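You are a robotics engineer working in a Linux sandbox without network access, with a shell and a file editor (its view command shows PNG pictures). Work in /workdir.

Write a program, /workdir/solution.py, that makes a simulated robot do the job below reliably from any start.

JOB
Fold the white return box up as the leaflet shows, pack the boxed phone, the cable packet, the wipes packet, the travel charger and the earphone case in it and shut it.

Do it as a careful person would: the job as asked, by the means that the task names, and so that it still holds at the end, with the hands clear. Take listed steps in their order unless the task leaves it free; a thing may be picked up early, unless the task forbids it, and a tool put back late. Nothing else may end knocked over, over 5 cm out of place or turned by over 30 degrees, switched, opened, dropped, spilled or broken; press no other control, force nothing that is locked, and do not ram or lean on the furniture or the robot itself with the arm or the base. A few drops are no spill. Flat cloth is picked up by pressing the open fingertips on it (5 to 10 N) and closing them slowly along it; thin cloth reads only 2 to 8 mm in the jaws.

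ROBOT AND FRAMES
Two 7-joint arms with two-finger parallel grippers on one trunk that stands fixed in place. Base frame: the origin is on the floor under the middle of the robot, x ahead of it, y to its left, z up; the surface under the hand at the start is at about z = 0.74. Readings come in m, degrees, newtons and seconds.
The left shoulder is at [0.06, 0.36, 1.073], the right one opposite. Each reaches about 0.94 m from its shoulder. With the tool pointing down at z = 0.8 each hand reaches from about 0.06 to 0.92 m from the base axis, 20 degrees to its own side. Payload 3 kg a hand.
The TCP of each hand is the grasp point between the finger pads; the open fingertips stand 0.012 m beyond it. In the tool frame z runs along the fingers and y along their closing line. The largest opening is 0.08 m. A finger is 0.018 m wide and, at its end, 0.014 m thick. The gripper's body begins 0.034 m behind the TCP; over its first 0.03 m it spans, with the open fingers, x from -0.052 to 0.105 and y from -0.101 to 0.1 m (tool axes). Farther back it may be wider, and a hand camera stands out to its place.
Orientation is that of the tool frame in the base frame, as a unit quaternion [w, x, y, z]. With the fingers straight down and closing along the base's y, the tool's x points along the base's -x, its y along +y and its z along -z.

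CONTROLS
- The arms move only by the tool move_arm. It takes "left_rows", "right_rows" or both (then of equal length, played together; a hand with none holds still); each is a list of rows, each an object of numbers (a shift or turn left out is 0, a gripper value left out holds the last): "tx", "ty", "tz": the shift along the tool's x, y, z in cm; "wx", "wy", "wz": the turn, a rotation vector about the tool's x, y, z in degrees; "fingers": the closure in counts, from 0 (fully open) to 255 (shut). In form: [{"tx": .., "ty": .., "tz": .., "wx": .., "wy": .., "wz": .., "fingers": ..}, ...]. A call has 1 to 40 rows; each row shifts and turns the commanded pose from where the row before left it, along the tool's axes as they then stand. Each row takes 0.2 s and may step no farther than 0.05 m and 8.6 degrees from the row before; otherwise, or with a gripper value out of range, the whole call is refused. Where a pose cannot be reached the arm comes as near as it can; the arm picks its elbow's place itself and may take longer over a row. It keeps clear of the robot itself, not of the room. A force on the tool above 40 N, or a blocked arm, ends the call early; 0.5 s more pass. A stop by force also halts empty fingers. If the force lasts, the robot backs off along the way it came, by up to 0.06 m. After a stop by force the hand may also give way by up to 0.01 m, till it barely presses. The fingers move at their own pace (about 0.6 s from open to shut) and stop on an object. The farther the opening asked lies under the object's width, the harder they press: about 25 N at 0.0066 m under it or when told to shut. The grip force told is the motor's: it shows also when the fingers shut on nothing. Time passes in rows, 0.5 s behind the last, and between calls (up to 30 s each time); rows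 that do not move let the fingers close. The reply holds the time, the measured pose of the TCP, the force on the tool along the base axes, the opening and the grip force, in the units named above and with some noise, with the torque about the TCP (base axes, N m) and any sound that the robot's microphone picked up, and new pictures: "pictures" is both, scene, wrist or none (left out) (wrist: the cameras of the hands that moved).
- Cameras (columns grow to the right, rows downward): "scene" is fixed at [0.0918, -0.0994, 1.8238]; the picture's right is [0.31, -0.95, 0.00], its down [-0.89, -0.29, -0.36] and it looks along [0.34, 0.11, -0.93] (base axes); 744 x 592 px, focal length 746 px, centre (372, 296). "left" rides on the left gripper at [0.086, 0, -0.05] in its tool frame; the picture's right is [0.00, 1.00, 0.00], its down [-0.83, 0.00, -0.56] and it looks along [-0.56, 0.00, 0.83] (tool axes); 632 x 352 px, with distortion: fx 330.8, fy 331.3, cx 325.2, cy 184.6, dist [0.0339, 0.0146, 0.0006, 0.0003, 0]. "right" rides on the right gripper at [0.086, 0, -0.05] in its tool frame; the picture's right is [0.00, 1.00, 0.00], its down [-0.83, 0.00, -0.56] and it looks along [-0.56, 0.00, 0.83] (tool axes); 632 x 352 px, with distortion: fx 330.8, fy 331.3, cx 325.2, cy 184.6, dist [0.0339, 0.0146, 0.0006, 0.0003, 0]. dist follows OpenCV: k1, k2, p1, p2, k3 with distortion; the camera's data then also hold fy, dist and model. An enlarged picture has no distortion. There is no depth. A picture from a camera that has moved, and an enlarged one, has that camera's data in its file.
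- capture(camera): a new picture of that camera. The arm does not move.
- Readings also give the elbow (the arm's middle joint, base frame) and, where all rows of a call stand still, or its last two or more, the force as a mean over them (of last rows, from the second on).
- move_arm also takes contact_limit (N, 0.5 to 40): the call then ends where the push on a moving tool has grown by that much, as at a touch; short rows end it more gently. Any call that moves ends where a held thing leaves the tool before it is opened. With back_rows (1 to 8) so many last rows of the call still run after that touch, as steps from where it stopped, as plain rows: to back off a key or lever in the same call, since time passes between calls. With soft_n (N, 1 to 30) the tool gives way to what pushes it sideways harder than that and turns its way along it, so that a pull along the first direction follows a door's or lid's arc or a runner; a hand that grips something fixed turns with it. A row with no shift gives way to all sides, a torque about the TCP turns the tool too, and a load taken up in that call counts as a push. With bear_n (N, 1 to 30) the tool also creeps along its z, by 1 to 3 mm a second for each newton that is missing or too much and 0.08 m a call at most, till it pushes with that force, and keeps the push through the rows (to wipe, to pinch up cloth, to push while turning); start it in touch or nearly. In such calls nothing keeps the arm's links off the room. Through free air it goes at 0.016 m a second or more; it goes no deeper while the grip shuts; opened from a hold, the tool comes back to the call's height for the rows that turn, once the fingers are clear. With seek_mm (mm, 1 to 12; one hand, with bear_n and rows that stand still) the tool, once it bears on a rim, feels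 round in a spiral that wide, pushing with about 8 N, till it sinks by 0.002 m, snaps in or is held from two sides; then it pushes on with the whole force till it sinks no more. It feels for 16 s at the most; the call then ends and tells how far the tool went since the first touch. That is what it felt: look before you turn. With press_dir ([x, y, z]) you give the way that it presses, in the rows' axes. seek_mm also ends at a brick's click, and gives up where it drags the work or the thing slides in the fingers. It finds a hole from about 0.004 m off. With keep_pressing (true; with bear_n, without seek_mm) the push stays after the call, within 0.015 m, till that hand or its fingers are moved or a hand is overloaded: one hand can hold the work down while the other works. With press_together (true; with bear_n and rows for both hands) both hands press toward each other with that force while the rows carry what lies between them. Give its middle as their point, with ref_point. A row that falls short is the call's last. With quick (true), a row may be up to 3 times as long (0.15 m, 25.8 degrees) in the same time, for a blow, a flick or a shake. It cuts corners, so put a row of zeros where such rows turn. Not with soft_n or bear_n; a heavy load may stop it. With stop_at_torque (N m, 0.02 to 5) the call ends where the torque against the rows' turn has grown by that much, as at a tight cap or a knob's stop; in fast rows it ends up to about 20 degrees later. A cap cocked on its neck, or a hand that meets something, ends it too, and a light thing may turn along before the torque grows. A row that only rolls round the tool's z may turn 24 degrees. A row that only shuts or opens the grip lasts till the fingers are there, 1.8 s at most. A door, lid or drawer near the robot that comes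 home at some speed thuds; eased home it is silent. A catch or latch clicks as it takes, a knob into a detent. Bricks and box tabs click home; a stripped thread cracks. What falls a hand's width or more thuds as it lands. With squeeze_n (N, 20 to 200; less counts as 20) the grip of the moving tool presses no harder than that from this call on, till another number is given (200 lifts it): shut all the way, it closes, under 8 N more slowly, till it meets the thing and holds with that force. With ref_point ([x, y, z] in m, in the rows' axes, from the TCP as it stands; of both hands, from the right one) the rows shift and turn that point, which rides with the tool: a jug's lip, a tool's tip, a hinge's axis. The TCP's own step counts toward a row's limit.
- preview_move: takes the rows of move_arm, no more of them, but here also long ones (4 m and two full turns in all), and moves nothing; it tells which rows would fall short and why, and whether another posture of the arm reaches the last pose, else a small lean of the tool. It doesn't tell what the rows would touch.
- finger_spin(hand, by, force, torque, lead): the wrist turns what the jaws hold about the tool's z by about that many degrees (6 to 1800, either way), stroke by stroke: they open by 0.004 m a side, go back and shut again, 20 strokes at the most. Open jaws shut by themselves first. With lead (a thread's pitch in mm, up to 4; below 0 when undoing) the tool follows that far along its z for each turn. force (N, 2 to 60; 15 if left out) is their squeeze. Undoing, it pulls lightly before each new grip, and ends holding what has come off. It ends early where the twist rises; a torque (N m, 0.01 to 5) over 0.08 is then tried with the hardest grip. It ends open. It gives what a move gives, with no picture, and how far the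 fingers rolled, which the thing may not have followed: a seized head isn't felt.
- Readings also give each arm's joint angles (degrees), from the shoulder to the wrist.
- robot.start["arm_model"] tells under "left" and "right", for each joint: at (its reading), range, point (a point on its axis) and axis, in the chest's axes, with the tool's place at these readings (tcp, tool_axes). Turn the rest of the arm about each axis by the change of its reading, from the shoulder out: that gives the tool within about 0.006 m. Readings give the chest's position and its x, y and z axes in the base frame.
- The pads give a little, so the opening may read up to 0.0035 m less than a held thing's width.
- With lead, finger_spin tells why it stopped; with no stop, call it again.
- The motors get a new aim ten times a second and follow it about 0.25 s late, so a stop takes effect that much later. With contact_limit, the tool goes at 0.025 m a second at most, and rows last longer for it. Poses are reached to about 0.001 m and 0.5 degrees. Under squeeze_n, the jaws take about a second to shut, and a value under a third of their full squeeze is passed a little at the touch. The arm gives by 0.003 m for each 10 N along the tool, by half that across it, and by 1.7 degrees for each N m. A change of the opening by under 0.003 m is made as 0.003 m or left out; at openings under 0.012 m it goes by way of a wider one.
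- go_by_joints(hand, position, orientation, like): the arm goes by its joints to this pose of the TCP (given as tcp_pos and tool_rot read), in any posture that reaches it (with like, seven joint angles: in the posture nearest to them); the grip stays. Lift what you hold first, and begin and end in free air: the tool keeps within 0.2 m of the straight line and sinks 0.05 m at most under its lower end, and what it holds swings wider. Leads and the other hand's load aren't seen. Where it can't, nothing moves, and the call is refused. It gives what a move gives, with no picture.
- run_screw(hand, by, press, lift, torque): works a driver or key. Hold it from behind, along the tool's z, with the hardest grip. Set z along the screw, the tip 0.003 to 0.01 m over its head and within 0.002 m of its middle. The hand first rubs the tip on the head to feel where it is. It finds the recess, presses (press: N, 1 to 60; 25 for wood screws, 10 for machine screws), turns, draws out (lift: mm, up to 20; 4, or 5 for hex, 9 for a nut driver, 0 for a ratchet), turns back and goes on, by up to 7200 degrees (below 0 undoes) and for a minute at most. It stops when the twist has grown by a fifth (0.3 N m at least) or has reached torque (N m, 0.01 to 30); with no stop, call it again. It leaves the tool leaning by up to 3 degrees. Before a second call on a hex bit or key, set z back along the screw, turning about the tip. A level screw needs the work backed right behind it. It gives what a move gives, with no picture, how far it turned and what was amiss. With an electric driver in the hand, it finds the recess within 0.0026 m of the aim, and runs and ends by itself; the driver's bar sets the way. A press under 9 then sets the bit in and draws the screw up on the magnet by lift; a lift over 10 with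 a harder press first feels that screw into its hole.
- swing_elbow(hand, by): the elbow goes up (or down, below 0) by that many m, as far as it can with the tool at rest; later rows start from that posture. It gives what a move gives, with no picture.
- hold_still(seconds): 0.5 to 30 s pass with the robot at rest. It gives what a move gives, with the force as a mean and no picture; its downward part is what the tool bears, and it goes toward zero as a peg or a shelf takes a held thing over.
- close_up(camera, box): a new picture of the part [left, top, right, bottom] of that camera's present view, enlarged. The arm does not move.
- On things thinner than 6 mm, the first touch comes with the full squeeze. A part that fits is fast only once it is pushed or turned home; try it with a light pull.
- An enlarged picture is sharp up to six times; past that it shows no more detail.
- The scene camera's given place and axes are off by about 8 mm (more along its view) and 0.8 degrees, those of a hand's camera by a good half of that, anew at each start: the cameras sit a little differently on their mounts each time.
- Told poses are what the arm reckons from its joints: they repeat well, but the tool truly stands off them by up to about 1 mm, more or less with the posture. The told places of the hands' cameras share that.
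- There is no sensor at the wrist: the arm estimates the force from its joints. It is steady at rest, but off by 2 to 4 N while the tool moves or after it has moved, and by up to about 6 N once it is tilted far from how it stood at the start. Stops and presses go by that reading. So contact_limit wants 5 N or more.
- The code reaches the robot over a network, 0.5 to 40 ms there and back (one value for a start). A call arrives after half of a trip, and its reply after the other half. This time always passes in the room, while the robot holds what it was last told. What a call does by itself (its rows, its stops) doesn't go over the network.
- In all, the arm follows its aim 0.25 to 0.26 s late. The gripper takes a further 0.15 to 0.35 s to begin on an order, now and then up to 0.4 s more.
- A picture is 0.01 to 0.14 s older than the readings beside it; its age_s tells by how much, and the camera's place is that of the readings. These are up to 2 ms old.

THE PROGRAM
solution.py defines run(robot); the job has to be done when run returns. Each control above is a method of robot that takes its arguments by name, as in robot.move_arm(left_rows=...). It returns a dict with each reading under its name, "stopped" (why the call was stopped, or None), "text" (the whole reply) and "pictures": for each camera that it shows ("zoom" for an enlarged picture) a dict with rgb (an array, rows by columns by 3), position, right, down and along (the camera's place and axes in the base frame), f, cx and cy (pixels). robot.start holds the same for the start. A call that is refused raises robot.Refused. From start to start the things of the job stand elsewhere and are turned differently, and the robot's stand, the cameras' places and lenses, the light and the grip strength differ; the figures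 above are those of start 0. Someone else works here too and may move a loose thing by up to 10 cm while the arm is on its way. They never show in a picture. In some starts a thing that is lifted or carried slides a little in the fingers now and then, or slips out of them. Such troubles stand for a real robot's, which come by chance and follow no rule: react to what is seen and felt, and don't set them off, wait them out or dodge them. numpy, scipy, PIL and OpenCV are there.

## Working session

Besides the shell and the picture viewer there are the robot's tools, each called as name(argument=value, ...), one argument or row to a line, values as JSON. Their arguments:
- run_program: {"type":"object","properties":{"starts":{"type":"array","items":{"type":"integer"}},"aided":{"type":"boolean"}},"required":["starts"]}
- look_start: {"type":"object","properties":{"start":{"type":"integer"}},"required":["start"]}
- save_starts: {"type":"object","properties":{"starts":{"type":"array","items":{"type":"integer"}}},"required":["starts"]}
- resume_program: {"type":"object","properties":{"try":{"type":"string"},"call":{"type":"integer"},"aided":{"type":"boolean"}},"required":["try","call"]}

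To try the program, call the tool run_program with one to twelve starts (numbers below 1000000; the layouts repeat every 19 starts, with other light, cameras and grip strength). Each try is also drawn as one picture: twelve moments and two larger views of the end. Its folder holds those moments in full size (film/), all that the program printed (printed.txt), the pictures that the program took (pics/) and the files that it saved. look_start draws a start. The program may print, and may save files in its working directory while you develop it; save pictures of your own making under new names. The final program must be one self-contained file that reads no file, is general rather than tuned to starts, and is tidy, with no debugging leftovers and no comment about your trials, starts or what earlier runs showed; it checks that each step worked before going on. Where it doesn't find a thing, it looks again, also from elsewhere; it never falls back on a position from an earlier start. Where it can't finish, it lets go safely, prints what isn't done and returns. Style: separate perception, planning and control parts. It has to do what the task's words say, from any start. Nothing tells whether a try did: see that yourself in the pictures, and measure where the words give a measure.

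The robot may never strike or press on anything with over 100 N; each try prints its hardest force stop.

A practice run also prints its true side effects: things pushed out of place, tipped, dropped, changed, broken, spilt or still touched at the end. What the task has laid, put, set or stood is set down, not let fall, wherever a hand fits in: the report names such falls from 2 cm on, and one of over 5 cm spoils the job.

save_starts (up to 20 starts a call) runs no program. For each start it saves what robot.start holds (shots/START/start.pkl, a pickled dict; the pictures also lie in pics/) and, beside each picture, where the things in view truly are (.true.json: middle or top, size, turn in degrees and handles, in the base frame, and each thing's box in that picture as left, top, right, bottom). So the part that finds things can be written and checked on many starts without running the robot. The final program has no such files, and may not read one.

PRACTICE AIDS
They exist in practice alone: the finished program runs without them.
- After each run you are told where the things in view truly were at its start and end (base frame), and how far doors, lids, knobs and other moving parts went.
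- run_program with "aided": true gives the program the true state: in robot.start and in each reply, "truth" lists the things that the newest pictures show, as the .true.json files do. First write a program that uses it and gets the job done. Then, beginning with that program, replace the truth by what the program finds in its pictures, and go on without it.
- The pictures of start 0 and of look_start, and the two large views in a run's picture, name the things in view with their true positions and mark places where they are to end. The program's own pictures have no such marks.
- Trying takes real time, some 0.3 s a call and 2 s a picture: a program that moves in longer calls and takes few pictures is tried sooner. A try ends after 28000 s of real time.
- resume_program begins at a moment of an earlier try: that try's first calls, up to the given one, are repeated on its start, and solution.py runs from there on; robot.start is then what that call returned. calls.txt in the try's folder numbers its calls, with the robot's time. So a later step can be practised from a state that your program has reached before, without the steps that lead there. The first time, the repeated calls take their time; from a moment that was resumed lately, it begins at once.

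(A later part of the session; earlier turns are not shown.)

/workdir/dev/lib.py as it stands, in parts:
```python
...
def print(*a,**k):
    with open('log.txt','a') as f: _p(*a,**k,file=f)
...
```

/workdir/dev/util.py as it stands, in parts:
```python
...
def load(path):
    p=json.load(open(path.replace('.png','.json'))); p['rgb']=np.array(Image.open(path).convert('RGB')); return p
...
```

View /workdir/pics/leaf.png

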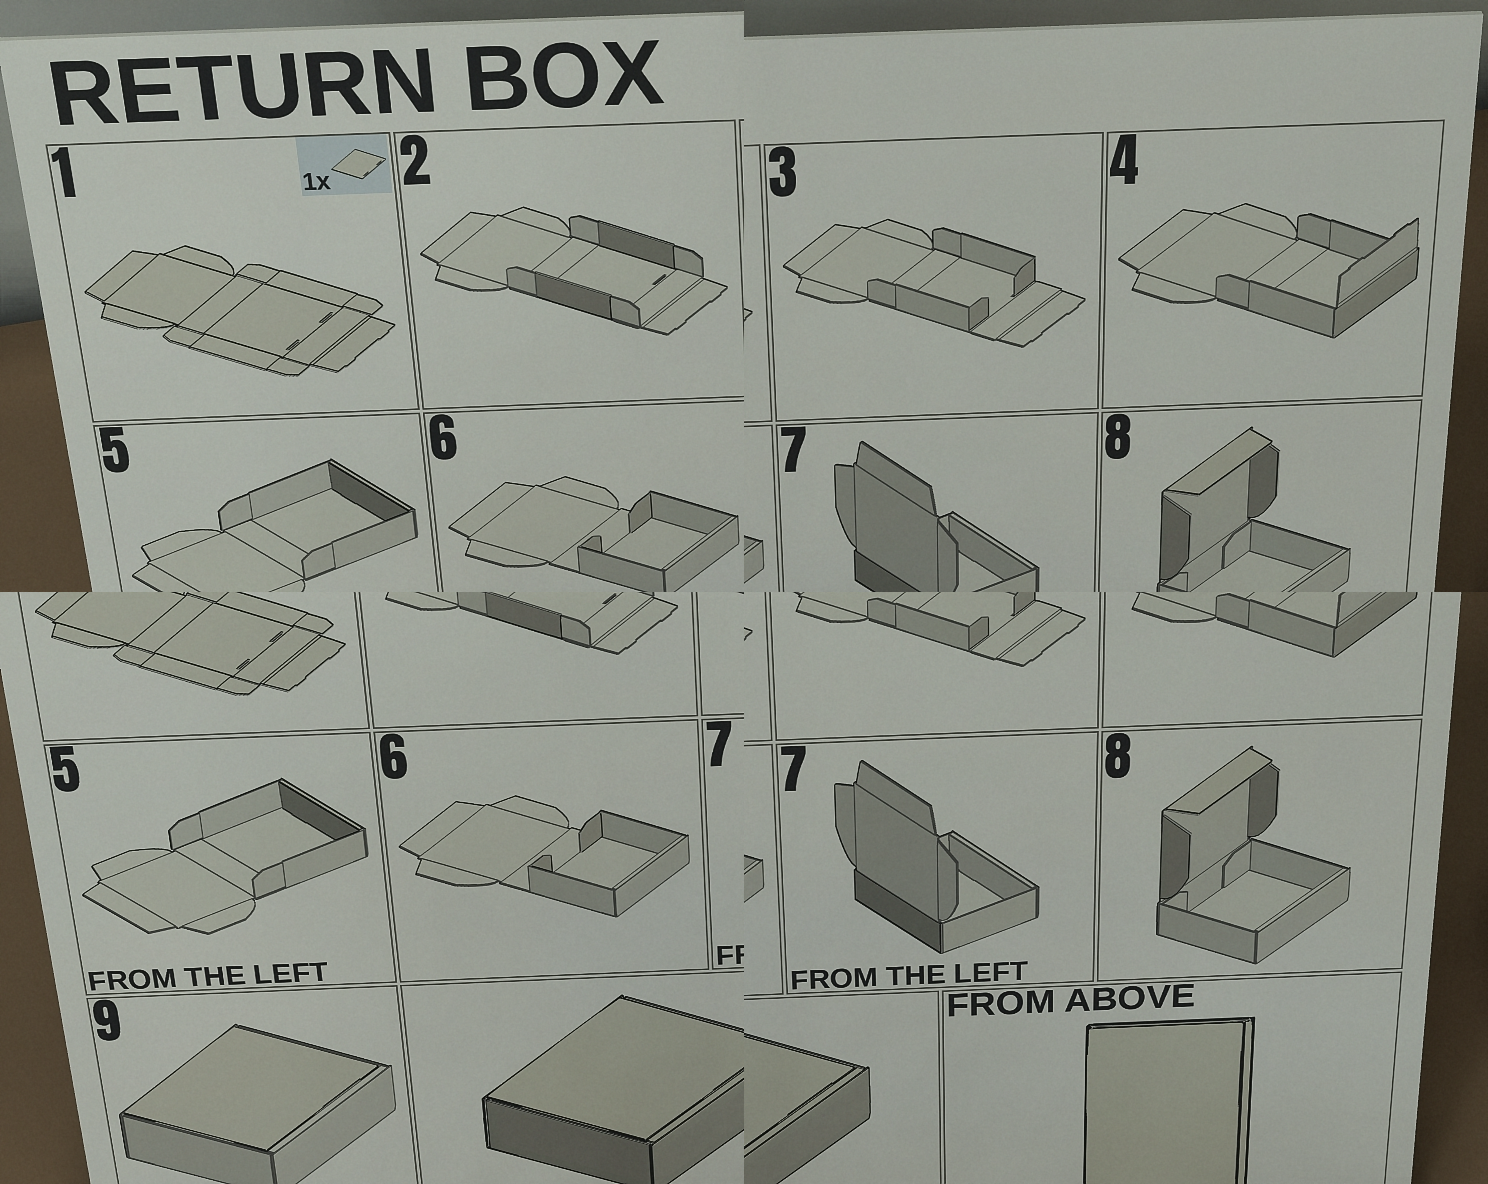

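```bash
cd /workdir; cut -c1-330 runs/021_start8/trace.txt | head -40; sed -n '/^def run/,$p' solution.py
```

```text
2 3.2 left 13 p [0.5177 0.2458 0.9205] err [ 0.2 -0.2  0.5] [ 0.1 -0.2 -0.1] F [-0.2 -2.5 -1. ] w 0.08 q [26.3, 1.2, -12.3, 142.4, 0.2, 36.2, -79.6] {}
3 6.8 right 15 p [ 0.5014 -0.0232  0.7785] err [-0.2  0.6  0.5] [-0.1 -0.   0.1] F [1.  0.4 0.9] w 0.08 q [7.1, 34.8, 30.3, 130.2, 39.7, 5.8, -95.1] {}
4 7.7 right 2 p [ 0.5016 -0.0238  0.7588] err [-0.   0.  -0.2] [-0.1  0.  -0. ] F [1.4 1.2 0.9] w 0.08 q [6.7, 38.3, 30.7, 129.0, 39.3, 3.6, -96.2] {}
5 8.6 right 2 p [ 0.5016 -0.0236  0.7576] err [-0.   0.2  5.6] [-0.1 -0.   0.1] F [-2.3 -0.2 15.9] w 0.08 q [6.6, 38.6, 30.7, 128.9, 39.1, 3.5, -96.2] {}
6 9.5 right 2 p [ 0.5016 -0.0236  0.7575] err [0.9 0.6 9.9] [-0.1 -0.2  0. ] F [-2.5  0.1 25.2] w 0.08 q [6.5, 38.7, 30.8, 128.9, 39.1, 3.4, -96.3] {}
7 11.4 left 10 p [0.4045 0.0757 0.864 ] err [21.2 32.2 89.9] [-0.   0.2  0.3] F [-0.2 -2.5 -1.2] w 0.08 q [39.1, 5.6, 0.4, 149.0, -3.7, 23.6, -50.2] {} left hand out of reach, approached as far as the arm can: row 7 (row 7: the arm would meet the other arm; short by 0.004 m and 0.0 degrees)
8 12.7 left 3 p [0.4088 0.1428 0.8413] err [0.4 0.6 1.3] [-0.2  0.  -0. ] F [ 0.4 -1.1 -1. ] w 0.08 q [33.9, 5.3, -2.1, 155.5, -2.6, 17.1, -58.9] {}
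9 16.1 left 10 p [0.627  0.028  0.7745] err [-0.  -1.1  0.4] [ 0.1  0.1 -0.4] F [ 1.6 -0.5 -0.5] w 0.08 q [13.7, 46.4, 18.0, 97.9, -18.5, 41.1, -52.8] {}
10 17.1 left 2 p [0.6268 0.0288 0.7578] err [-0.2 -0.3 -0.3] [ 0.1  0.1 -0.4] F [-1.6 -0.4  2. ] w 0.08 q [14.0, 48.4, 17.5, 97.2, -19.0, 39.9, -52.6] {}
11 18.6 left 4 p [0.6269 0.0283 0.7548] err [-0.1 -0.8  3.7] [-0.1 -0.1 -0.3] F [-0.4  0.   0.9] w 0.08 q [14.1, 48.7, 17.4, 97.2, -19.1, 39.3, -52.4] {'contact_limit': 5} stopped in row 4 (left hand): the force on the tool changed by as much as was asked; the commanded pose now lies on the row's line, as far along as the tool g
12 19.3 left 1 p [0.6266 0.0293 0.7549] err [ 0.6  0.1 -0.5] [-0.2  0.  -0.3] F [ 0.1 -2.5  0.1] w 0.08 q [14.0, 48.5, 17.4, 97.4, -19.1, 39.2, -52.4] {}
13 21.1 left 7 p [0.6185 0.0298 0.755 ] err [ 5.4 -0.2 -0.4] [-0.2  0.  -0.3] F [-0.5 -2.4 -1.5] w 0.08 q [8.5, 49.2, 23.6, 98.9, -26.5, 39.9, -47.6] {'contact_limit': 7} stopped in row 7 (left hand): the force on the tool changed by as much as was asked; the commanded pose now lies on the row's line, as far along as the tool go
14 22.4 left 4 p [0.6129 0.0295 0.7546] err [ 0.4 -0.5  0.3] [ 0.3 -0.1  0.3] F [ 0.  -1.3  0.9] w 0.08 q [6.8, 49.3, 25.5, 99.8, -29.5, 40.2, -44.8] {}
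15 24.9 left 10 p [0.5936 0.03   0.8056] err [-0.2 -1.1  0.4] [ 0.1 -0.   0.2] F [ 0.7 -2.1 -3.1] w 0.08 q [0.6, 47.8, 34.4, 96.3, -22.4, 57.7, -50.2] {}
17 26.1 left 3 p [0.6296 0.0281 0.8746] err [ 0.8 -0.9 -0.6] [0.2 0.2 0.2] F [-0.6  2.3 -2.2] w 0.08 q [1.2, 46.0, 35.3, 87.0, -19.5, 68.1, -53.0] {}
19 27.4 left 4 p [0.6341 0.1285 0.8405] err [-0.6 -0.4  0.5] [0.  0.  0.2] F [-1.7  1.3 -0.3] w 0.08 q [-7.9, 42.4, 33.4, 98.1, -20.0, 61.0, -60.1] {}
20 30.9 left 15 p [0.5107 0.1452 0.7747] err [-1.  -1.5  0.6] [0.3 0.4 0.2] F [-1.8 -2.5  0.9] w 0.08 q [7.8, 27.2, 14.7, 135.7, -14.2, 18.2, 31.3] {}
21 31.8 left 2 p [0.5111 0.1459 0.7589] err [-0.6 -0.8  0.8] [0.3 0.4 0. ] F [-1.6  0.  -0.1] w 0.08 q [8.9, 29.6, 13.2, 134.9, -15.3, 16.4, 31.9] {}
22 33.2 left 4 p [0.5109 0.1458 0.7544] err [-0.8 -0.9  3.3] [0.3 0.4 0. ] F [ 0.2 -2.   0.9] w 0.08 q [9.3, 30.3, 12.8, 134.7, -15.5, 15.9, 32.1] {'contact_limit': 5} stopped in row 4 (left hand): the force on the tool changed by as much as was asked; the commanded pose now lies on the row's line, as far along as the tool got
23 33.9 left 1 p [0.5118 0.1462 0.7557] err [0.2 0.5 0.5] [-0.  -0.3  0.1] F [ 0.9 -0.2 -2. ] w 0.08 q [9.3, 30.1, 12.7, 135.0, -15.7, 15.0, 32.1] {}
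24 35.8 left 7 p [0.5109 0.1321 0.7551] err [ 0.  -0.6 -0.1] [ 0.1 -0.3  0.1] F [ 0.1  0.  -1.5] w 0.08 q [11.1, 30.7, 12.5, 134.0, -15.6, 15.5, 33.6] {'contact_limit': 7}
25 37.1 left 4 p [0.5114 0.1266 0.7545] err [0.9 0.5 0.4] [ 0.3 -0.3  0.2] F [0.8 0.8 0. ] w 0.08 q [12.0, 31.0, 12.2, 133.3, -15.7, 15.9, 34.4] {}
26 39.6 left 10 p [0.5099 0.107  0.807 ] err [0.6 0.5 0.3] [-0.2 -0.1  0.1] F [-0.6 -3.   0.8] w 0.08 q [-8.1, 27.0, 32.8, 137.2, -1.0, 15.0, 19.0] {}
28 40.7 left 3 p [0.5112 0.142  0.8754] err [-0.2  0.6 -1.3] [-0.2 -0.   0.3] F [ 0.5 -1.3  1.3] w 0.08 q [-22.2, 14.7, 44.8, 140.8, 8.9, 24.2, 10.1] {}
30 43.9 left 13 p [0.517  0.2463 0.9195] err [-0.5  0.3 -0.5] [-0.3 -0.2  0. ] F [-0.5 -1.2 -0.6] w 0.08 q [-34.7, 1.7, 48.5, 142.7, -1.8, 36.0, -78.0] {}
31 47.1 right 14 p [ 0.4794 -0.412   0.9312] err [ 0.7  0.9 11.2] [0.1 0.2 0.1] F [1.2 0.5 0. ] w 0.08 q [-15.5, -7.7, 8.6, 150.9, 2.0, 36.9, -95.4] {}
33 50.8 left 15 p [ 0.489  -0.212   0.7778] err [ 1.5 -0.1 -0.2] [0.1 0.1 0.1] F [ 0.3 -1.4 -1.5] w 0.08 q [20.3, 55.8, 32.8, 98.5, -22.8, 16.6, -34.3] {}
34 51.7 left 2 p [ 0.4893 -0.2118  0.7584] err [ 1.8  0.1 -0.6] [ 0.1 -0.   0.2] F [-0.3 -0.9  1.2] w 0.08 q [21.3, 58.1, 31.7, 97.1, -23.2, 15.5, -34.6] {}
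35 52.6 left 2 p [ 0.4896 -0.2118  0.7577] err [2.1 0.1 5.7] [0.  0.  0.2] F [-5.4  0.6 11.7] w 0.08 q [21.3, 58.3, 31.7, 97.0, -23.2, 15.3, -34.6] {}
36 53.8 left 3 p [ 0.4896 -0.2118  0.7575] err [ 3.3 -0.3 12.5] [-0.1 -0.1  0.1] F [-6.1  2.5 24.1] w 0.08 q [21.2, 58.4, 31.7, 97.0, -23.2, 15.1, -34.7] {}
37 56.2 right 8 p [ 0.3757 -0.2669  0.7855] err [ 0.5  0.9 11.4] [-0.  -0.  -0.2] F [ 0.9  0.6 -0.3] w 0.08 q [2.5, 11.1, 3.8, 165.2, -41.3, 1.7, -40.1] {}
38 57.1 right 2 p [ 0.3761 -0.2667  0.7691] err [ 0.9  1.1 11. ] [-0.  -0.  -0.2] F [0.2 1.3 0.5] w 0.08 q [11.3, 15.6, -5.8, 163.1, -47.6, -1.6, -34.2] {}
39 58.4 right 4 p [ 0.376  -0.2675  0.7618] err [ 0.8  0.3 10.7] [-0.  -0.  -0.2] F [ 0.6  0.8 -0.2] w 0.08 q [14.9, 17.6, -9.5, 162.3, -49.1, -3.3, -32.6] {'contact_limit': 5}
40 59.1 right 1 p [ 0.3772 -0.2673  0.7735] err [ 1.   0.5 11.1] [-0.  -0.  -0.2] F [0.6 1.2 0.1] w 0.08 q [8.2, 14.3, -2.6, 163.5, -46.4, -0.4, -35.6] {}
41 61.1 right 7 p [ 0.3902 -0.2675  0.7735] err [ 1.   0.8 11.1] [-0.  -0.  -0.2] F [1.2 1.5 1.8] w 0.08 q [4.3, 15.1, 1.2, 161.8, -43.9, 1.0, -38.3] {'contact_limit': 7}
42 62.4 right 4 p [ 0.3974 -0.2687  0.7726] err [ 1.2 -0.1 11.3] [-0.  -0.  -0.2] F [ 1.3 -0.1 -0.2] w 0.08 q [3.0, 15.8, 2.4, 160.7, -43.0, 1.5, -39.3] {}
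43 65.0 right 10 p [ 0.4121 -0.2687  0.8171] err [ 1.   0.5 11.5] [ 0.1  0.2 -0.1] F [ 0.4  1.1 -0.7] w 0.08 q [29.2, 10.5, -27.8, 156.4, -91.0, -3.8, 6.3] {}
45 66.6 right 3 p [ 0.3773 -0.2669  0.8866] err [ 1.2  0.9 11. ] [-0.2  0.   0. ] F [ 0.4  1.1 -0.5] w 0.08 q [43.0, -18.6, -39.4, 171.9, -59.3, 15.5, -27.6] {}
47 67.9 right 4 p [ 0.3737 -0.3517  0.8513] err [ 0.9  1.  11.3] [-0.1 -0.   0. ] F [-0.7  1.2 -0.6] w 0.08 q [23.5, -5.7, -41.0, 170.3, -79.3, 0.0, -26.2] {}
48 70.5 right 9 p [ 0.5964 -0.2745  0.8104] err [ 1.2  1.8 36.3] [-0.2  0.7  0.1] F [1.3 1.8 1.4] w 0.08 q [41.4, 30.5, -30.9, 124.6, 28.1, 35.2, -98.1] {} right hand out of reach, approached as far as the arm can: row 9 (row 9: the arm would meet the other arm; short by 0.02 m and 0.0 degrees) the left wrist leant on something,
def run(robot):
    j=Job(robot); F,L=j.F,j.L; j.park(F); v=variant(robot); off=(.055,.07)[v%2]
    def tryit(f,*a):
        try: f(*a)
        except RuntimeError: print('FAILED')
    j.hold(L,V(0,-.05+off),tool(Y,Y,25))
    for s in (-j.far,j.far):
        print('SIDE',s)
        tryit(j.lift,F,V(s*.1015,-.05,0),s*X,.053,-Y); j.go(F,[j.rise(F,.1),(j.at(F)[0]*V(1,0,0)+V(0,-.15,.1),None)])
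    print('FRONT')
    tryit(j.lift,F,V(0,-.138,0),-Y,.055,-j.far*X); j.park(F)
    j.park(L); j.locate()
    j.hold(F,V(0,.245-off),tool(-Y,-Y,25))
    for s in (-j.far,j.far):
        print('WING',s)
        tryit(j.lift,L,V(s*.097,.245,0),s*X,.0455,Y); j.go(L,[j.rise(L,.1),(j.at(L)[0]*V(1,0,0)+V(0,.33,.1),None)])
    print('FLAP')
    tryit(j.lift,L,V(0,.288,0),Y,.045,-j.far*X); j.park(F); j.park(L); j.look('end')
```

View /workdir/pics/top.png

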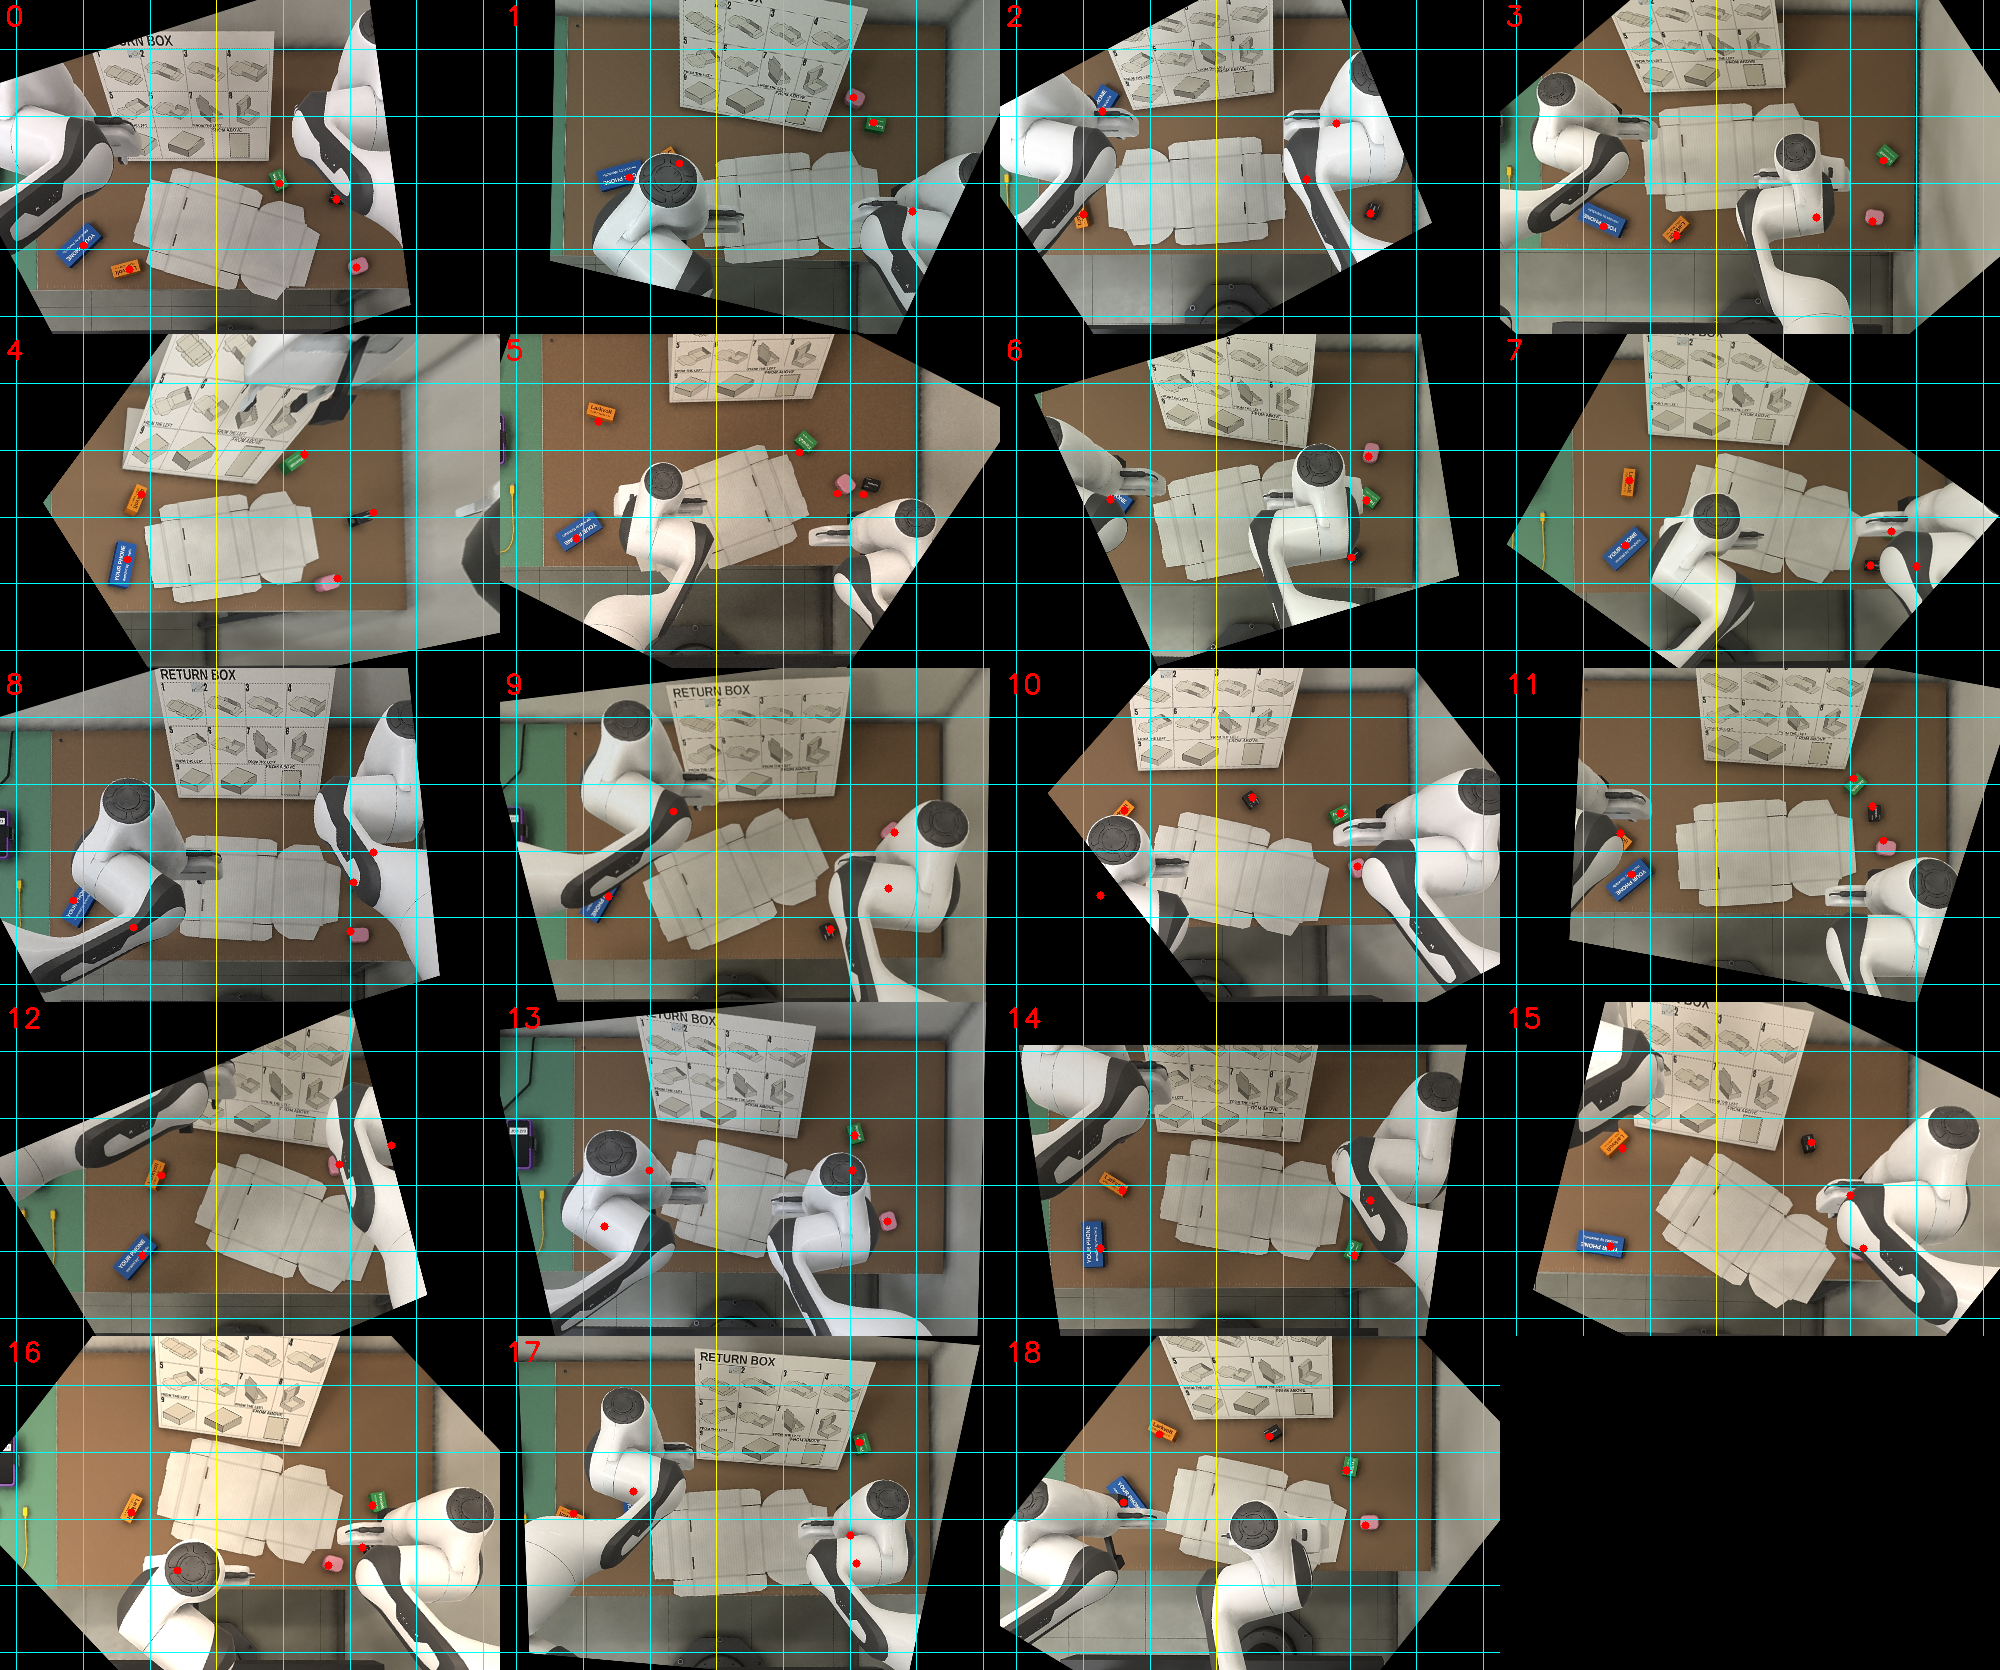

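```bash
cd /workdir; python3 - <<'E'
import pickle,numpy as np
np.set_printoptions(precision=4,suppress=True,linewidth=200)
s=pickle.load(open('shots/8/start.pkl','rb'))
for h in('left','right'):
    m=s['arm_model'][h]
    print(h,{k:(v if k in('tcp','tool_axes') else '') for k,v in m.items()})
    for j in m['joints'] if 'joints' in m else []: print(j)
print(s['text'][:900])
E
grep -h "meet\|leant" runs/02*/trace.txt | cut -c1-420; grep -n "" runs/021_start8/calls.txt | sed -n 1,14p | cut -c1-200
```

```text
left {'at': '', 'range': '', 'point': '', 'axis': '', 'slides': '', 'tcp': [0.4062, 0.0591, -0.0043], 'tool_axes': [[-1.0, 0.0001, -0.0003], [0.0001, 1.0, -0.0002], [0.0003, -0.0002, -1.0]]}
right {'at': '', 'range': '', 'point': '', 'axis': '', 'slides': '', 'tcp': [0.5342, -0.3294, -0.0284], 'tool_axes': [[-1.0, -0.0009, 0.0], [-0.0009, 1.0, 0.0], [0.0, 0.0, -1.0]]}
t: 0.0
left_tcp_pos: [0.4061, 0.0592, 1.0688]
left_tool_rot: [0.0, 0.0, 1.0, 0.0]
left_ft_force: [0.0, 0.0, 0.0]
left_ft_torque: [0.0, 0.0, 0.0]
left_gripper_width: 0.08
left_finger_force: 0.1
left_joint angles: [31.8, -15.2, 8.8, 135.5, 2.7, 59.5, 38.9]
left_elbow: [0.05, 0.351, 1.399]
right_tcp_pos: [0.5344, -0.3293, 1.0447]
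right_tool_rot: [0.0, -0.001, 1.0, 0.0]
right_ft_force: [0.0, 0.0, 0.0]
right_ft_torque: [0.0, 0.0, 0.0]
right_gripper_width: 0.08
right_finger_force: 0.0
right_joint angles: [-1.3, -10.6, 4.8, 134.7, 1.1, 55.9, 2.8]
right_elbow: [0.0831, -0.3542, 1.3989]
chest position: [-0.0001, -0.0, 1.0731]
chest axes: [[1.0, 0.0, 0.0], [0.0, 1.0, 0.0], [0.0, 0.0, 1.0]]
7 11.7 left 10 p [0.3977 0.0663 0.8623] err [14.4 22.8 88.2] [ 0.   0.3 -0. ] F [-0.6 -1.4  0.6] w 0.08 q [18.9, 6.5, 21.2, 148.6, -9.0, 23.8, -45.3] {} left hand out of reach, approached as far as the arm can: row 8 (row 8: the arm would meet the other arm; short by 0.028 m and 0.0 degrees)
7 11.4 left 10 p [0.4045 0.0757 0.864 ] err [21.2 32.2 89.9] [-0.   0.2  0.3] F [-0.2 -2.5 -1.2] w 0.08 q [39.1, 5.6, 0.4, 149.0, -3.7, 23.6, -50.2] {} left hand out of reach, approached as far as the arm can: row 7 (row 7: the arm would meet the other arm; short by 0.004 m and 0.0 degrees)
48 70.5 right 9 p [ 0.5964 -0.2745  0.8104] err [ 1.2  1.8 36.3] [-0.2  0.7  0.1] F [1.3 1.8 1.4] w 0.08 q [41.4, 30.5, -30.9, 124.6, 28.1, 35.2, -98.1] {} right hand out of reach, approached as far as the arm can: row 9 (row 9: the arm would meet the other arm; short by 0.02 m and 0.0 degrees) the left wrist leant on something, up to 13 N stopped in row 9 (left hand): the force on the tool passed its limit at 40 N (
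51 76.4 left 16 p [ 0.491  -0.207   0.8068] err [ -13.9 -439.6 -113.2] [-25.6   1.    0.3] F [ 1.6  8.9 -5.3] w 0.08 q [17.8, 52.4, 35.1, 101.1, -21.7, 17.4, -34.8] {} left hand out of reach, approached as far as the arm can: row 2 (row 2: the arm would meet the other arm; short by 0.016 m and 0.0 degrees)
1:1 0.0 s capture
2:2 3.2 s move_arm
3:3 6.8 s move_arm
4:4 7.7 s move_arm
5:5 8.6 s move_arm
6:6 9.5 s move_arm
7:7 11.4 s move_arm
8:8 12.7 s move_arm
9:9 16.1 s move_arm
10:10 17.1 s move_arm
11:11 18.6 s move_arm
12:12 19.3 s move_arm
13:13 21.1 s move_arm
14:14 22.4 s move_arm
```

```bash
cd /workdir; python3 - <<'E'
import pickle,numpy as np
np.set_printoptions(precision=4,suppress=True,linewidth=200)
s=pickle.load(open('shots/8/start.pkl','rb'))
from scipy.spatial.transform import Rotation as Rot
for h in('left','right'):
    m=s['arm_model'][h]
    at=np.array(m['at']);P=np.array(m['point']);A=np.array(m['axis']);tcp=np.array(m['tcp']);R=np.array(m['tool_axes']).T
    # rotate to zero config
    for i in range(7):
        Q=Rot.from_rotvec(A[i]*np.radians(-at[i])).as_matrix()
        for k in range(i+1,7): P[k]=P[i]+Q@(P[k]-P[i]);A[k]=Q@A[k]
        tcp=P[i]+Q@(tcp-P[i]);R=Q@R
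    print(h);print(np.hstack([P,A]));print(tcp);print(R)
E
grep -h "^[0-9]* [0-9.]* right" runs/021_start27/trace.txt | sed -n 1,5p | cut -c1-200;  grep -B3 -h "meet" runs/020*/trace.txt | cut -c1-200; sed -n '/^def run/,$p' runs/010_start8/solution.py 2>/dev/null | head -50; ls runs/010_start8
```

```text
left
[[ 0.06    0.36    0.      0.      0.     -1.    ]
 [ 0.06    0.36    0.     -0.      1.      0.    ]
 [ 0.06    0.3601  0.316  -0.     -0.     -1.    ]
 [ 0.1425  0.3599  0.316   0.0001  1.     -0.    ]
 [ 0.06    0.36    0.6999 -0.0001 -0.     -1.    ]
 [ 0.06    0.36    0.6999  0.0001  1.     -0.0001]
 [-0.0281  0.36    0.8069  0.     -0.0001 -1.    ]]
[-0.028   0.3601  0.9069]
[[ 1.      0.0001 -0.    ]
 [-0.0001  1.      0.0001]
 [ 0.     -0.0001  1.    ]]
right
[[ 0.06   -0.36    0.      0.      0.      1.    ]
 [ 0.06   -0.36    0.     -0.0001  1.      0.    ]
 [ 0.06   -0.36    0.316  -0.0001 -0.      1.    ]
 [ 0.1424 -0.3599  0.316  -0.      1.     -0.    ]
 [ 0.0599 -0.36    0.7     0.0001  0.0001  1.    ]
 [ 0.0599 -0.36    0.7    -0.      1.0001 -0.0001]
 [-0.0281 -0.36    0.807   0.      0.0001  1.    ]]
[-0.0281 -0.36    0.907 ]
[[ 1.      0.0001  0.    ]
 [-0.0001  1.      0.0001]
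 [-0.     -0.0001  1.    ]]
3 6.7 right 15 p [ 0.501  -0.0383  0.7779] err [ 0.3  0.5 -0.1] [ 0.3 -0.   0.1] F [-0.3 -0.5  1.8] w 0.08 q [11.6, 32.5, 25.5, 129.9, 53.3, 8.8, -107.1] {}
4 7.6 right 2 p [ 0.5006 -0.0382  0.7592] err [-0.1  0.6  0.2] [0.2 0.1 0.1] F [-1.5 -1.1  2.4] w 0.08 q [10.6, 36.1, 26.7, 128.5, 53.9, 6.6, -109.0] {}
5 8.6 right 2 p [ 0.5006 -0.038   0.7576] err [-0.1  0.8  5.6] [ 0.2 -0.   0.1] F [-5.2 -2.1 17.1] w 0.0799 q [10.4, 36.4, 26.9, 128.4, 53.9, 6.4, -109.2] {}
6 9.5 right 2 p [ 0.5006 -0.038   0.7575] err [ 0.8  1.  10.1] [ 0.3 -0.1  0.1] F [-4.1 -0.5 26. ] w 0.0799 q [10.2, 36.5, 27.1, 128.4, 54.0, 6.2, -109.4] {}
31 50.4 right 14 p [ 0.4797 -0.413   0.9296] err [ 1.1 -0.1  9.6] [0.5 0.1 0.1] F [0.4 0.  0.7] w 0.08 q [-7.0, -7.4, -0.3, 151.0, 0.8, 36.5, -94.8] {}
def run(robot):
    b=Bot(robot); c,B=flatpose(b.T)
    W=lambda *p:c+B@V(*p); D=lambda *p:B@V(*p)
    R0=axes([0,0,-1],D(1,0,0)); RR=R0@Ry(38)
    t=np.radians(3.5); RL=axes(D(-np.sin(t),0,-np.cos(t)),D(0,-1,0))
    y=0
    s=np.sign(RL[:,1]@D(1,0,0)); off=RL@V(0,s*.04,.0124)   # pad's lower edge
    def at(a,r): 
        a=np.radians(a); return W(.1015+r*np.cos(a),y,.0015+r*np.sin(a)-.0004)-off
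    b.go(left=[(W(.135,y-.1,.15),RL,0.08),(W(.135,y,.08),RL)],right=[(W(-.085,y+.1,.15),R0,0.08),(W(-.085,y,.08),RR)])
    b.go(left=[(at(0,.06)+[0,0,.015],RL)],right=[(W(-.085,y,.035),RR)],step=.02)
    b.go(left=[(at(0,.06),RL)],right=[(W(-.085,y,.021),RR)],step=.003)
    b.go(right=[(None,None)]*3,bear_n=20,keep_pressing=True); b.sync('right')
    def look(say): 
        p=B.T@(b.meas('left')[0]+off-c); F=B.T@b.force('left'); F2=B.T@b.force('right'); b.shot('left'); print(say,'p',p,'F',F,'FR',F2,end=''); b.angles()
    r1=.053
    for pre in (.004,.006):
        r0=r1-pre
        b.go(left=[(at(0,r1+.004),RL)],step=.002)
        b.go(left=[(at(0,r0),RL)]+[(None,None)]*3,step=.001); look(f'pre{pre}')
        a0=0
        for a in (4,7,10,15,20,30,40):
            b.go(left=[(at(x,r0),RL) for x in np.linspace(a0,a,4)]+[(None,None)]*3); look(a); a0=a
            if a>=7 and b.T['right side']['now']<a/4: break
        else: 
            b.go(left=[(at(30,r1+.02),RL)],step=.003); look('rel'); return
        b.go(left=[(at(a,r1+.004),RL)],step=.002)
calls.txt
film
film.png
pics
printed.txt
solution.pygrep: runs/020*/trace.txt: No such file or directory
```

```bash
cd /workdir; cat > dev/kin.py <<'E'
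import numpy as np
from scipy.spatial.transform import Rotation as Rot
JP=np.array([[.06,-.36,1.073],[.06,-.36,1.073],[.06,-.36,1.389],[.1425,-.36,1.389],[.06,-.36,1.773],[.06,-.36,1.773],[-.028,-.36,1.88]])
JA=np.array([[0,0,1],[0,1,0],[0,0,1],[0,1,0],[0,0,1],[0,1,0],[0,0,1.]])
TCP0=np.array([-.028,-.36,1.98])
LO=np.array([-164,-99,-164,6,-164,-33,-209.]); HI=np.array([164,99,164,174,164,179,119.])
MIR=np.diag([1.,-1,1])
def rot(a,t):
    K=np.array([[0,-a[2],a[1]],[a[2],0,-a[0]],[-a[1],a[0],0]]); return np.eye(3)+np.sin(t)*K+(1-np.cos(t))*K@K
def chain(q):
    R=np.eye(3); t=np.zeros(3); out=[]
    for p,a,x in zip(JP,JA,np.radians(q)):
        Q=rot(a,x); t=R@(p-Q@p)+t; R=R@Q; out.append((R,t))
    return out
def fk(h,q):
    R,t=chain(q)[-1]; p=R@TCP0+t
    return (p,R) if h=='right' else (MIR@p,MIR@R@MIR)
def swivel(q):
    C=chain(q); s=JP[0]; e=C[2][0]@JP[3]+C[2][1]; w=C[4][0]@JP[4]+C[4][1]
    u=(w-s)/np.linalg.norm(w-s); up=np.array([0,0,1.])-u*u[2]; up/=np.linalg.norm(up)
    return np.degrees(np.arctan2((e-s)@np.cross(u,up),(e-s)@up))
def elbow(h,q):
    C=chain(q); e=C[2][0]@JP[3]+C[2][1]; return e if h=='right' else MIR@e
def ik(h,p,R,sw,q0=None):
    if h=='left': p=MIR@p; R=MIR@R@MIR
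    if q0 is None:
        az=np.degrees(np.arctan2(p[1]+.36,p[0]-.06)); a=np.degrees(np.arctan2(-R[1,0],-R[0,0]))
        q0=[az-10,35,15,115,0,30,(az-a+225)%360-225]
    q=np.array(q0,float)
    for it in range(60):
        C=chain(q); Rn,t=C[-1]; pn=Rn@TCP0+t; s0=swivel(q)
        e=np.concatenate([p-pn,.3*Rot.from_matrix(R@Rn.T).as_rotvec(),[.2*np.radians(sw-s0)]])
        if np.abs(e).max()<2e-5: return q
        J=np.zeros((7,7))
        for i,(Ri,ti) in enumerate(C):
            a=Ri@JA[i]; J[:3,i]=np.cross(a,pn-Ri@JP[i]-ti); J[3:6,i]=.3*a
            if i<4: d=q.copy(); d[i]+=.01; J[6,i]=.2*(swivel(d)-s0)/.01
        d=J.T@np.linalg.solve(J@J.T+1e-4*np.eye(7),e); q+=np.degrees(d)*min(1,.4/np.abs(d).max())
    return None
# capsules: (link index, a, b, r) in the zero posture of the right arm
def Z(x,y,z): return np.array([.06+x,-.36+y,1.073+z])
CAPS=[('upper',2,Z(0,0,.09),Z(0,0,.25),.06),('elbow',3,Z(.0825,-.06,.316),Z(.0825,.06,.316),.06),('fore',4,Z(0,0,.39),Z(0,0,.49),.06),
 ('bar',4,Z(0,.08,.50),Z(0,.08,.66),.035),('l6',5,Z(0,-.01,.70),Z(0,.07,.70),.052),('l67',5,Z(0,0,.70),Z(-.088,0,.70),.05),('l7',5,Z(-.088,0,.655),Z(-.088,0,.775),.046),
 ('body',6,Z(-.088,-.08,.835),Z(-.088,.08,.835),.031),('body2',6,Z(-.088,-.085,.856),Z(-.088,.085,.856),.018),('cam',6,Z(-.088,0,.84),Z(0,0,.844),.02),('blk',6,Z(-.088,0,.843),Z(-.12,0,.843),.021)]
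def caps(h,q):
    C=chain(q); M=np.eye(3) if h=='right' else MIR
    return [(n,M@(C[i][0]@a+C[i][1]),M@(C[i][0]@b+C[i][1]),r) for n,i,a,b,r in CAPS]
def segd(a,b,c,d):
    u=b-a;v=d-c;w=a-c;A=u@u;B=u@v;C=v@v;D=u@w;E=v@w;n=A*C-B*B
    s=np.clip((B*E-C*D)/n,0,1) if n>1e-12 else 0; t=np.clip((B*s+E)/C,0,1); s=np.clip((B*t-D)/A,0,1)
    return np.linalg.norm(w+s*u-t*v)
def gap(ql,qr,skip=()):
    return min((segd(a,b,c,d)-r-s,n,m) for n,a,b,r in caps('left',ql) for m,c,d,s in caps('right',qr) if not(n in skip and m in skip))
def margin(q): return min((q-LO).min(),(HI-q).min())
E
cd dev; python3 - <<'E'
from kin import *
np.set_printoptions(precision=3,suppress=True,linewidth=200)
H=[6.5,38.7,30.8,128.9,39.1,3.4,-96.3]
print(fk('right',H)[0],swivel(H))
for l,r in [([39.1,5.6,0.4,149.0,-3.7,23.6,-50.2],H),([18.9,6.5,21.2,148.6,-9.0,23.8,-45.3],[10.2,36.5,27.1,128.4,54.0,6.2,-109.4]),
  ([21.2,58.4,31.7,97.0,-23.2,15.1,-34.7],[41.4,30.5,-30.9,124.6,28.1,35.2,-98.1]),([17.8,52.4,35.1,101.1,-21.7,17.4,-34.8],[41.4,30.5,-30.9,124.6,28.1,35.2,-98.1]),
  ([14.1,48.7,17.4,97.2,-19.1,39.3,-52.4],H),([6.8,49.3,25.5,99.8,-29.5,40.2,-44.8],H),([0.6,47.8,34.4,96.3,-22.4,57.7,-50.2],H),([-8.1,27.0,32.8,137.2,-1.0,15.0,19.0],H),([21.2,58.4,31.7,97.0,-23.2,15.1,-34.7],[29.2,10.5,-27.8,156.4,-91.0,-3.8,6.3])]:
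    print(fk('left',l)[0],fk('right',r)[0],'sw %.0f %.0f'%(swivel(l),swivel(r)),gap(l,r),elbow('left',l),elbow('right',r))
E
```

```text
[ 0.502 -0.024  0.757] 19.437046537092744
[0.405 0.076 0.864] [ 0.502 -0.024  0.757] sw 0 19 (np.float64(0.015923219685979977), 'l7', 'l6') [0.147 0.288 1.379] [ 0.306 -0.289  1.275]
[0.398 0.066 0.862] [ 0.501 -0.038  0.757] sw 2 16 (np.float64(0.016155335677235767), 'l7', 'l6') [0.156 0.295 1.378] [ 0.296 -0.279  1.283]
[ 0.49  -0.212  0.757] [ 0.596 -0.274  0.81 ] sw 28 -15 (np.float64(0.002110342537024114), 'l7', 'l6') [0.33  0.209 1.179] [ 0.254 -0.245  1.309]
[ 0.491 -0.207  0.807] [ 0.596 -0.274  0.81 ] sw 28 -15 (np.float64(-0.015474305287816327), 'l67', 'l6') [0.323 0.226 1.212] [ 0.254 -0.245  1.309]
[0.627 0.028 0.754] [ 0.502 -0.024  0.757] sw 13 19 (np.float64(0.019360957439519565), 'l6', 'l6') [0.335 0.266 1.222] [ 0.306 -0.289  1.275]
[0.613 0.03  0.755] [ 0.502 -0.024  0.757] sw 19 19 (np.float64(0.013416531766935722), 'body', 'blk') [0.342 0.291 1.223] [ 0.306 -0.289  1.275]
[0.594 0.031 0.805] [ 0.502 -0.024  0.757] sw 25 19 (np.float64(0.02519821779532437), 'blk', 'body') [0.339 0.31  1.235] [ 0.306 -0.289  1.275]
[0.509 0.107 0.806] [ 0.502 -0.024  0.757] sw 14 19 (np.float64(0.03795607933524703), 'body2', 'blk') [0.269 0.345 1.323] [ 0.306 -0.289  1.275]
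[ 0.49  -0.212  0.757] [ 0.412 -0.269  0.817] sw 28 -5 (np.float64(0.03047462221695824), 'body', 'blk') [0.33  0.209 1.179] [ 0.192 -0.33   1.37 ]
```

```bash
cd /workdir/dev; cat > ex.py <<'E'
from kin import *
import itertools,functools
np.set_printoptions(precision=3,suppress=True,linewidth=200)
def rv(v): return Rot.from_rotvec(np.radians(np.asarray(v,float))).as_matrix()
def V(*a): return np.array(a,float)
UP=V(0,0,1);X=V(1,0,0);Y=V(0,1,0);TIP=.0124
def unit(v): return np.asarray(v,float)/np.linalg.norm(v)
def axes(z,x):
    z=unit(z); x=unit(x-z*(x@z)); return np.column_stack([x,np.cross(z,x),z])
def tool(cam,lean=None,deg=0):
    R=axes(-UP,cam); return R if lean is None else rv(np.cross(UP,unit(lean))*deg)@R
def hd(a): return V(np.cos(np.radians(a)),np.sin(np.radians(a)),0)
def sols(h,poses,ymin=-.5,sws=range(-20,71,10),mm=12):
    out={}
    for sw in sws:
        qs=[]
        for p,R in poses:
            q=ik(h,p,R,sw,qs[-1] if qs else None)
            if q is None or margin(q)<mm or elbow(h,q)[1]<ymin: break
            qs.append(q)
        else: out[sw]=qs
    return out
def pair(c,B,PF,PL,ymin=-.5):
    W=lambda P:[(c+B@p,B@R) for p,R in P]
    lidright=B[1,1]<0
    a=sols('left',W(PF if lidright else PL)); b=sols('right',W(PL if lidright else PF),ymin)
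    if not a or not b: return 'no IK',list(a),list(b)
    small=('body','body2','cam','blk')
    G={(i,k):min(gap(ql,qr,small) for ql in a[i] for qr in b[k]) for i in a for k in b}
    best=max(G,key=lambda k:G[k][0]); nat=min(G,key=lambda k:abs(k[0]-15)+abs(k[1]-15))
    return 'best %s %.0f %s/%s | nat %s %.0f'%(best,G[best][0]*1000,*G[best][1:],nat,G[nat][0]*1000)
def touch(p,R):
    low=abs(R[2,0])*.009-R[2,2]*TIP
    return V(p[0],p[1],.003+low)-R[:,2]*V(TIP,TIP,0),R
def liftposes(hinge,out,r,cam,angs=(0,40,80),side=0):
    P=[]
    for t in angs:
        lam=2.5+12*np.clip((t-15)/45,0,1); Q=rv(np.cross(UP,out)*lam); R=Q@tool(cam,cam,side)
        P.append((hinge+out*r*np.cos(np.radians(t))+UP*r*np.sin(np.radians(t))-R[:,2]*TIP-Q@out*.04,R))
    return P
E
cat > /tmp/a.py <<'E'
import sys; sys.path.insert(0,'/workdir/dev')
from ex import *
B=rv([0,0,180])
for cx in(.46,.58):
  for cy in (0,.08):
    c=V(cx,cy,.74); print('c',c)
    for s in(1,-1):
        for xh,yh in((0,0),(-.03,-.01)):
            print('  side',s,xh,yh,pair(c,B,liftposes(V(s*.1015,-.065,0),s*X,.053,-Y),[touch((s*xh,yh),tool(Y,Y,25))]))
E
time python3 /tmp/a.py
```

```text
c [0.46 0.   0.74]
  side 1 0 0 best (-20, 60) 48 l7/body | nat (10, 10) 1
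  side 1 -0.03 -0.01 best (30, 60) 50 body/l7 | nat (10, 10) 10
  side -1 0 0 best (50, 60) 48 l7/body | nat (10, 10) -14
  side -1 -0.03 -0.01 best (20, 50) 50 body/l7 | nat (10, 10) -8
c [0.46 0.08 0.74]
  side 1 0 0 best (30, 60) 48 l7/body | nat (10, 10) -7
  side 1 -0.03 -0.01 best (-10, 70) 50 body/l7 | nat (10, 10) 2
  side -1 0 0 best (40, 40) 48 l7/body | nat (10, 10) 7
  side -1 -0.03 -0.01 best (20, 60) 50 body/l7 | nat (10, 10) 20
c [0.58 0.   0.74]
  side 1 0 0 best (60, 50) 48 l7/body | nat (10, 10) -6
  side 1 -0.03 -0.01 best (20, 40) 50 body/l7 | nat (10, 10) 3
  side -1 0 0 best (30, 40) 48 l7/body | nat (10, 10) 9
  side -1 -0.03 -0.01 best (30, 70) 50 body/l7 | nat (10, 10) 19
c [0.58 0.08 0.74]
  side 1 0 0 best (30, 50) 48 l7/body | nat (10, 10) 3
  side 1 -0.03 -0.01 best (20, 40) 50 body/l7 | nat (10, 10) 8
  side -1 0 0 best (60, 40) 48 l7/body | nat (10, 10) 26
  side -1 -0.03 -0.01 best (30, 20) 50 body/l7 | nat (10, 10) 31
real	0m16.795s
user	0m16.984s
sys	0m0.008s
```

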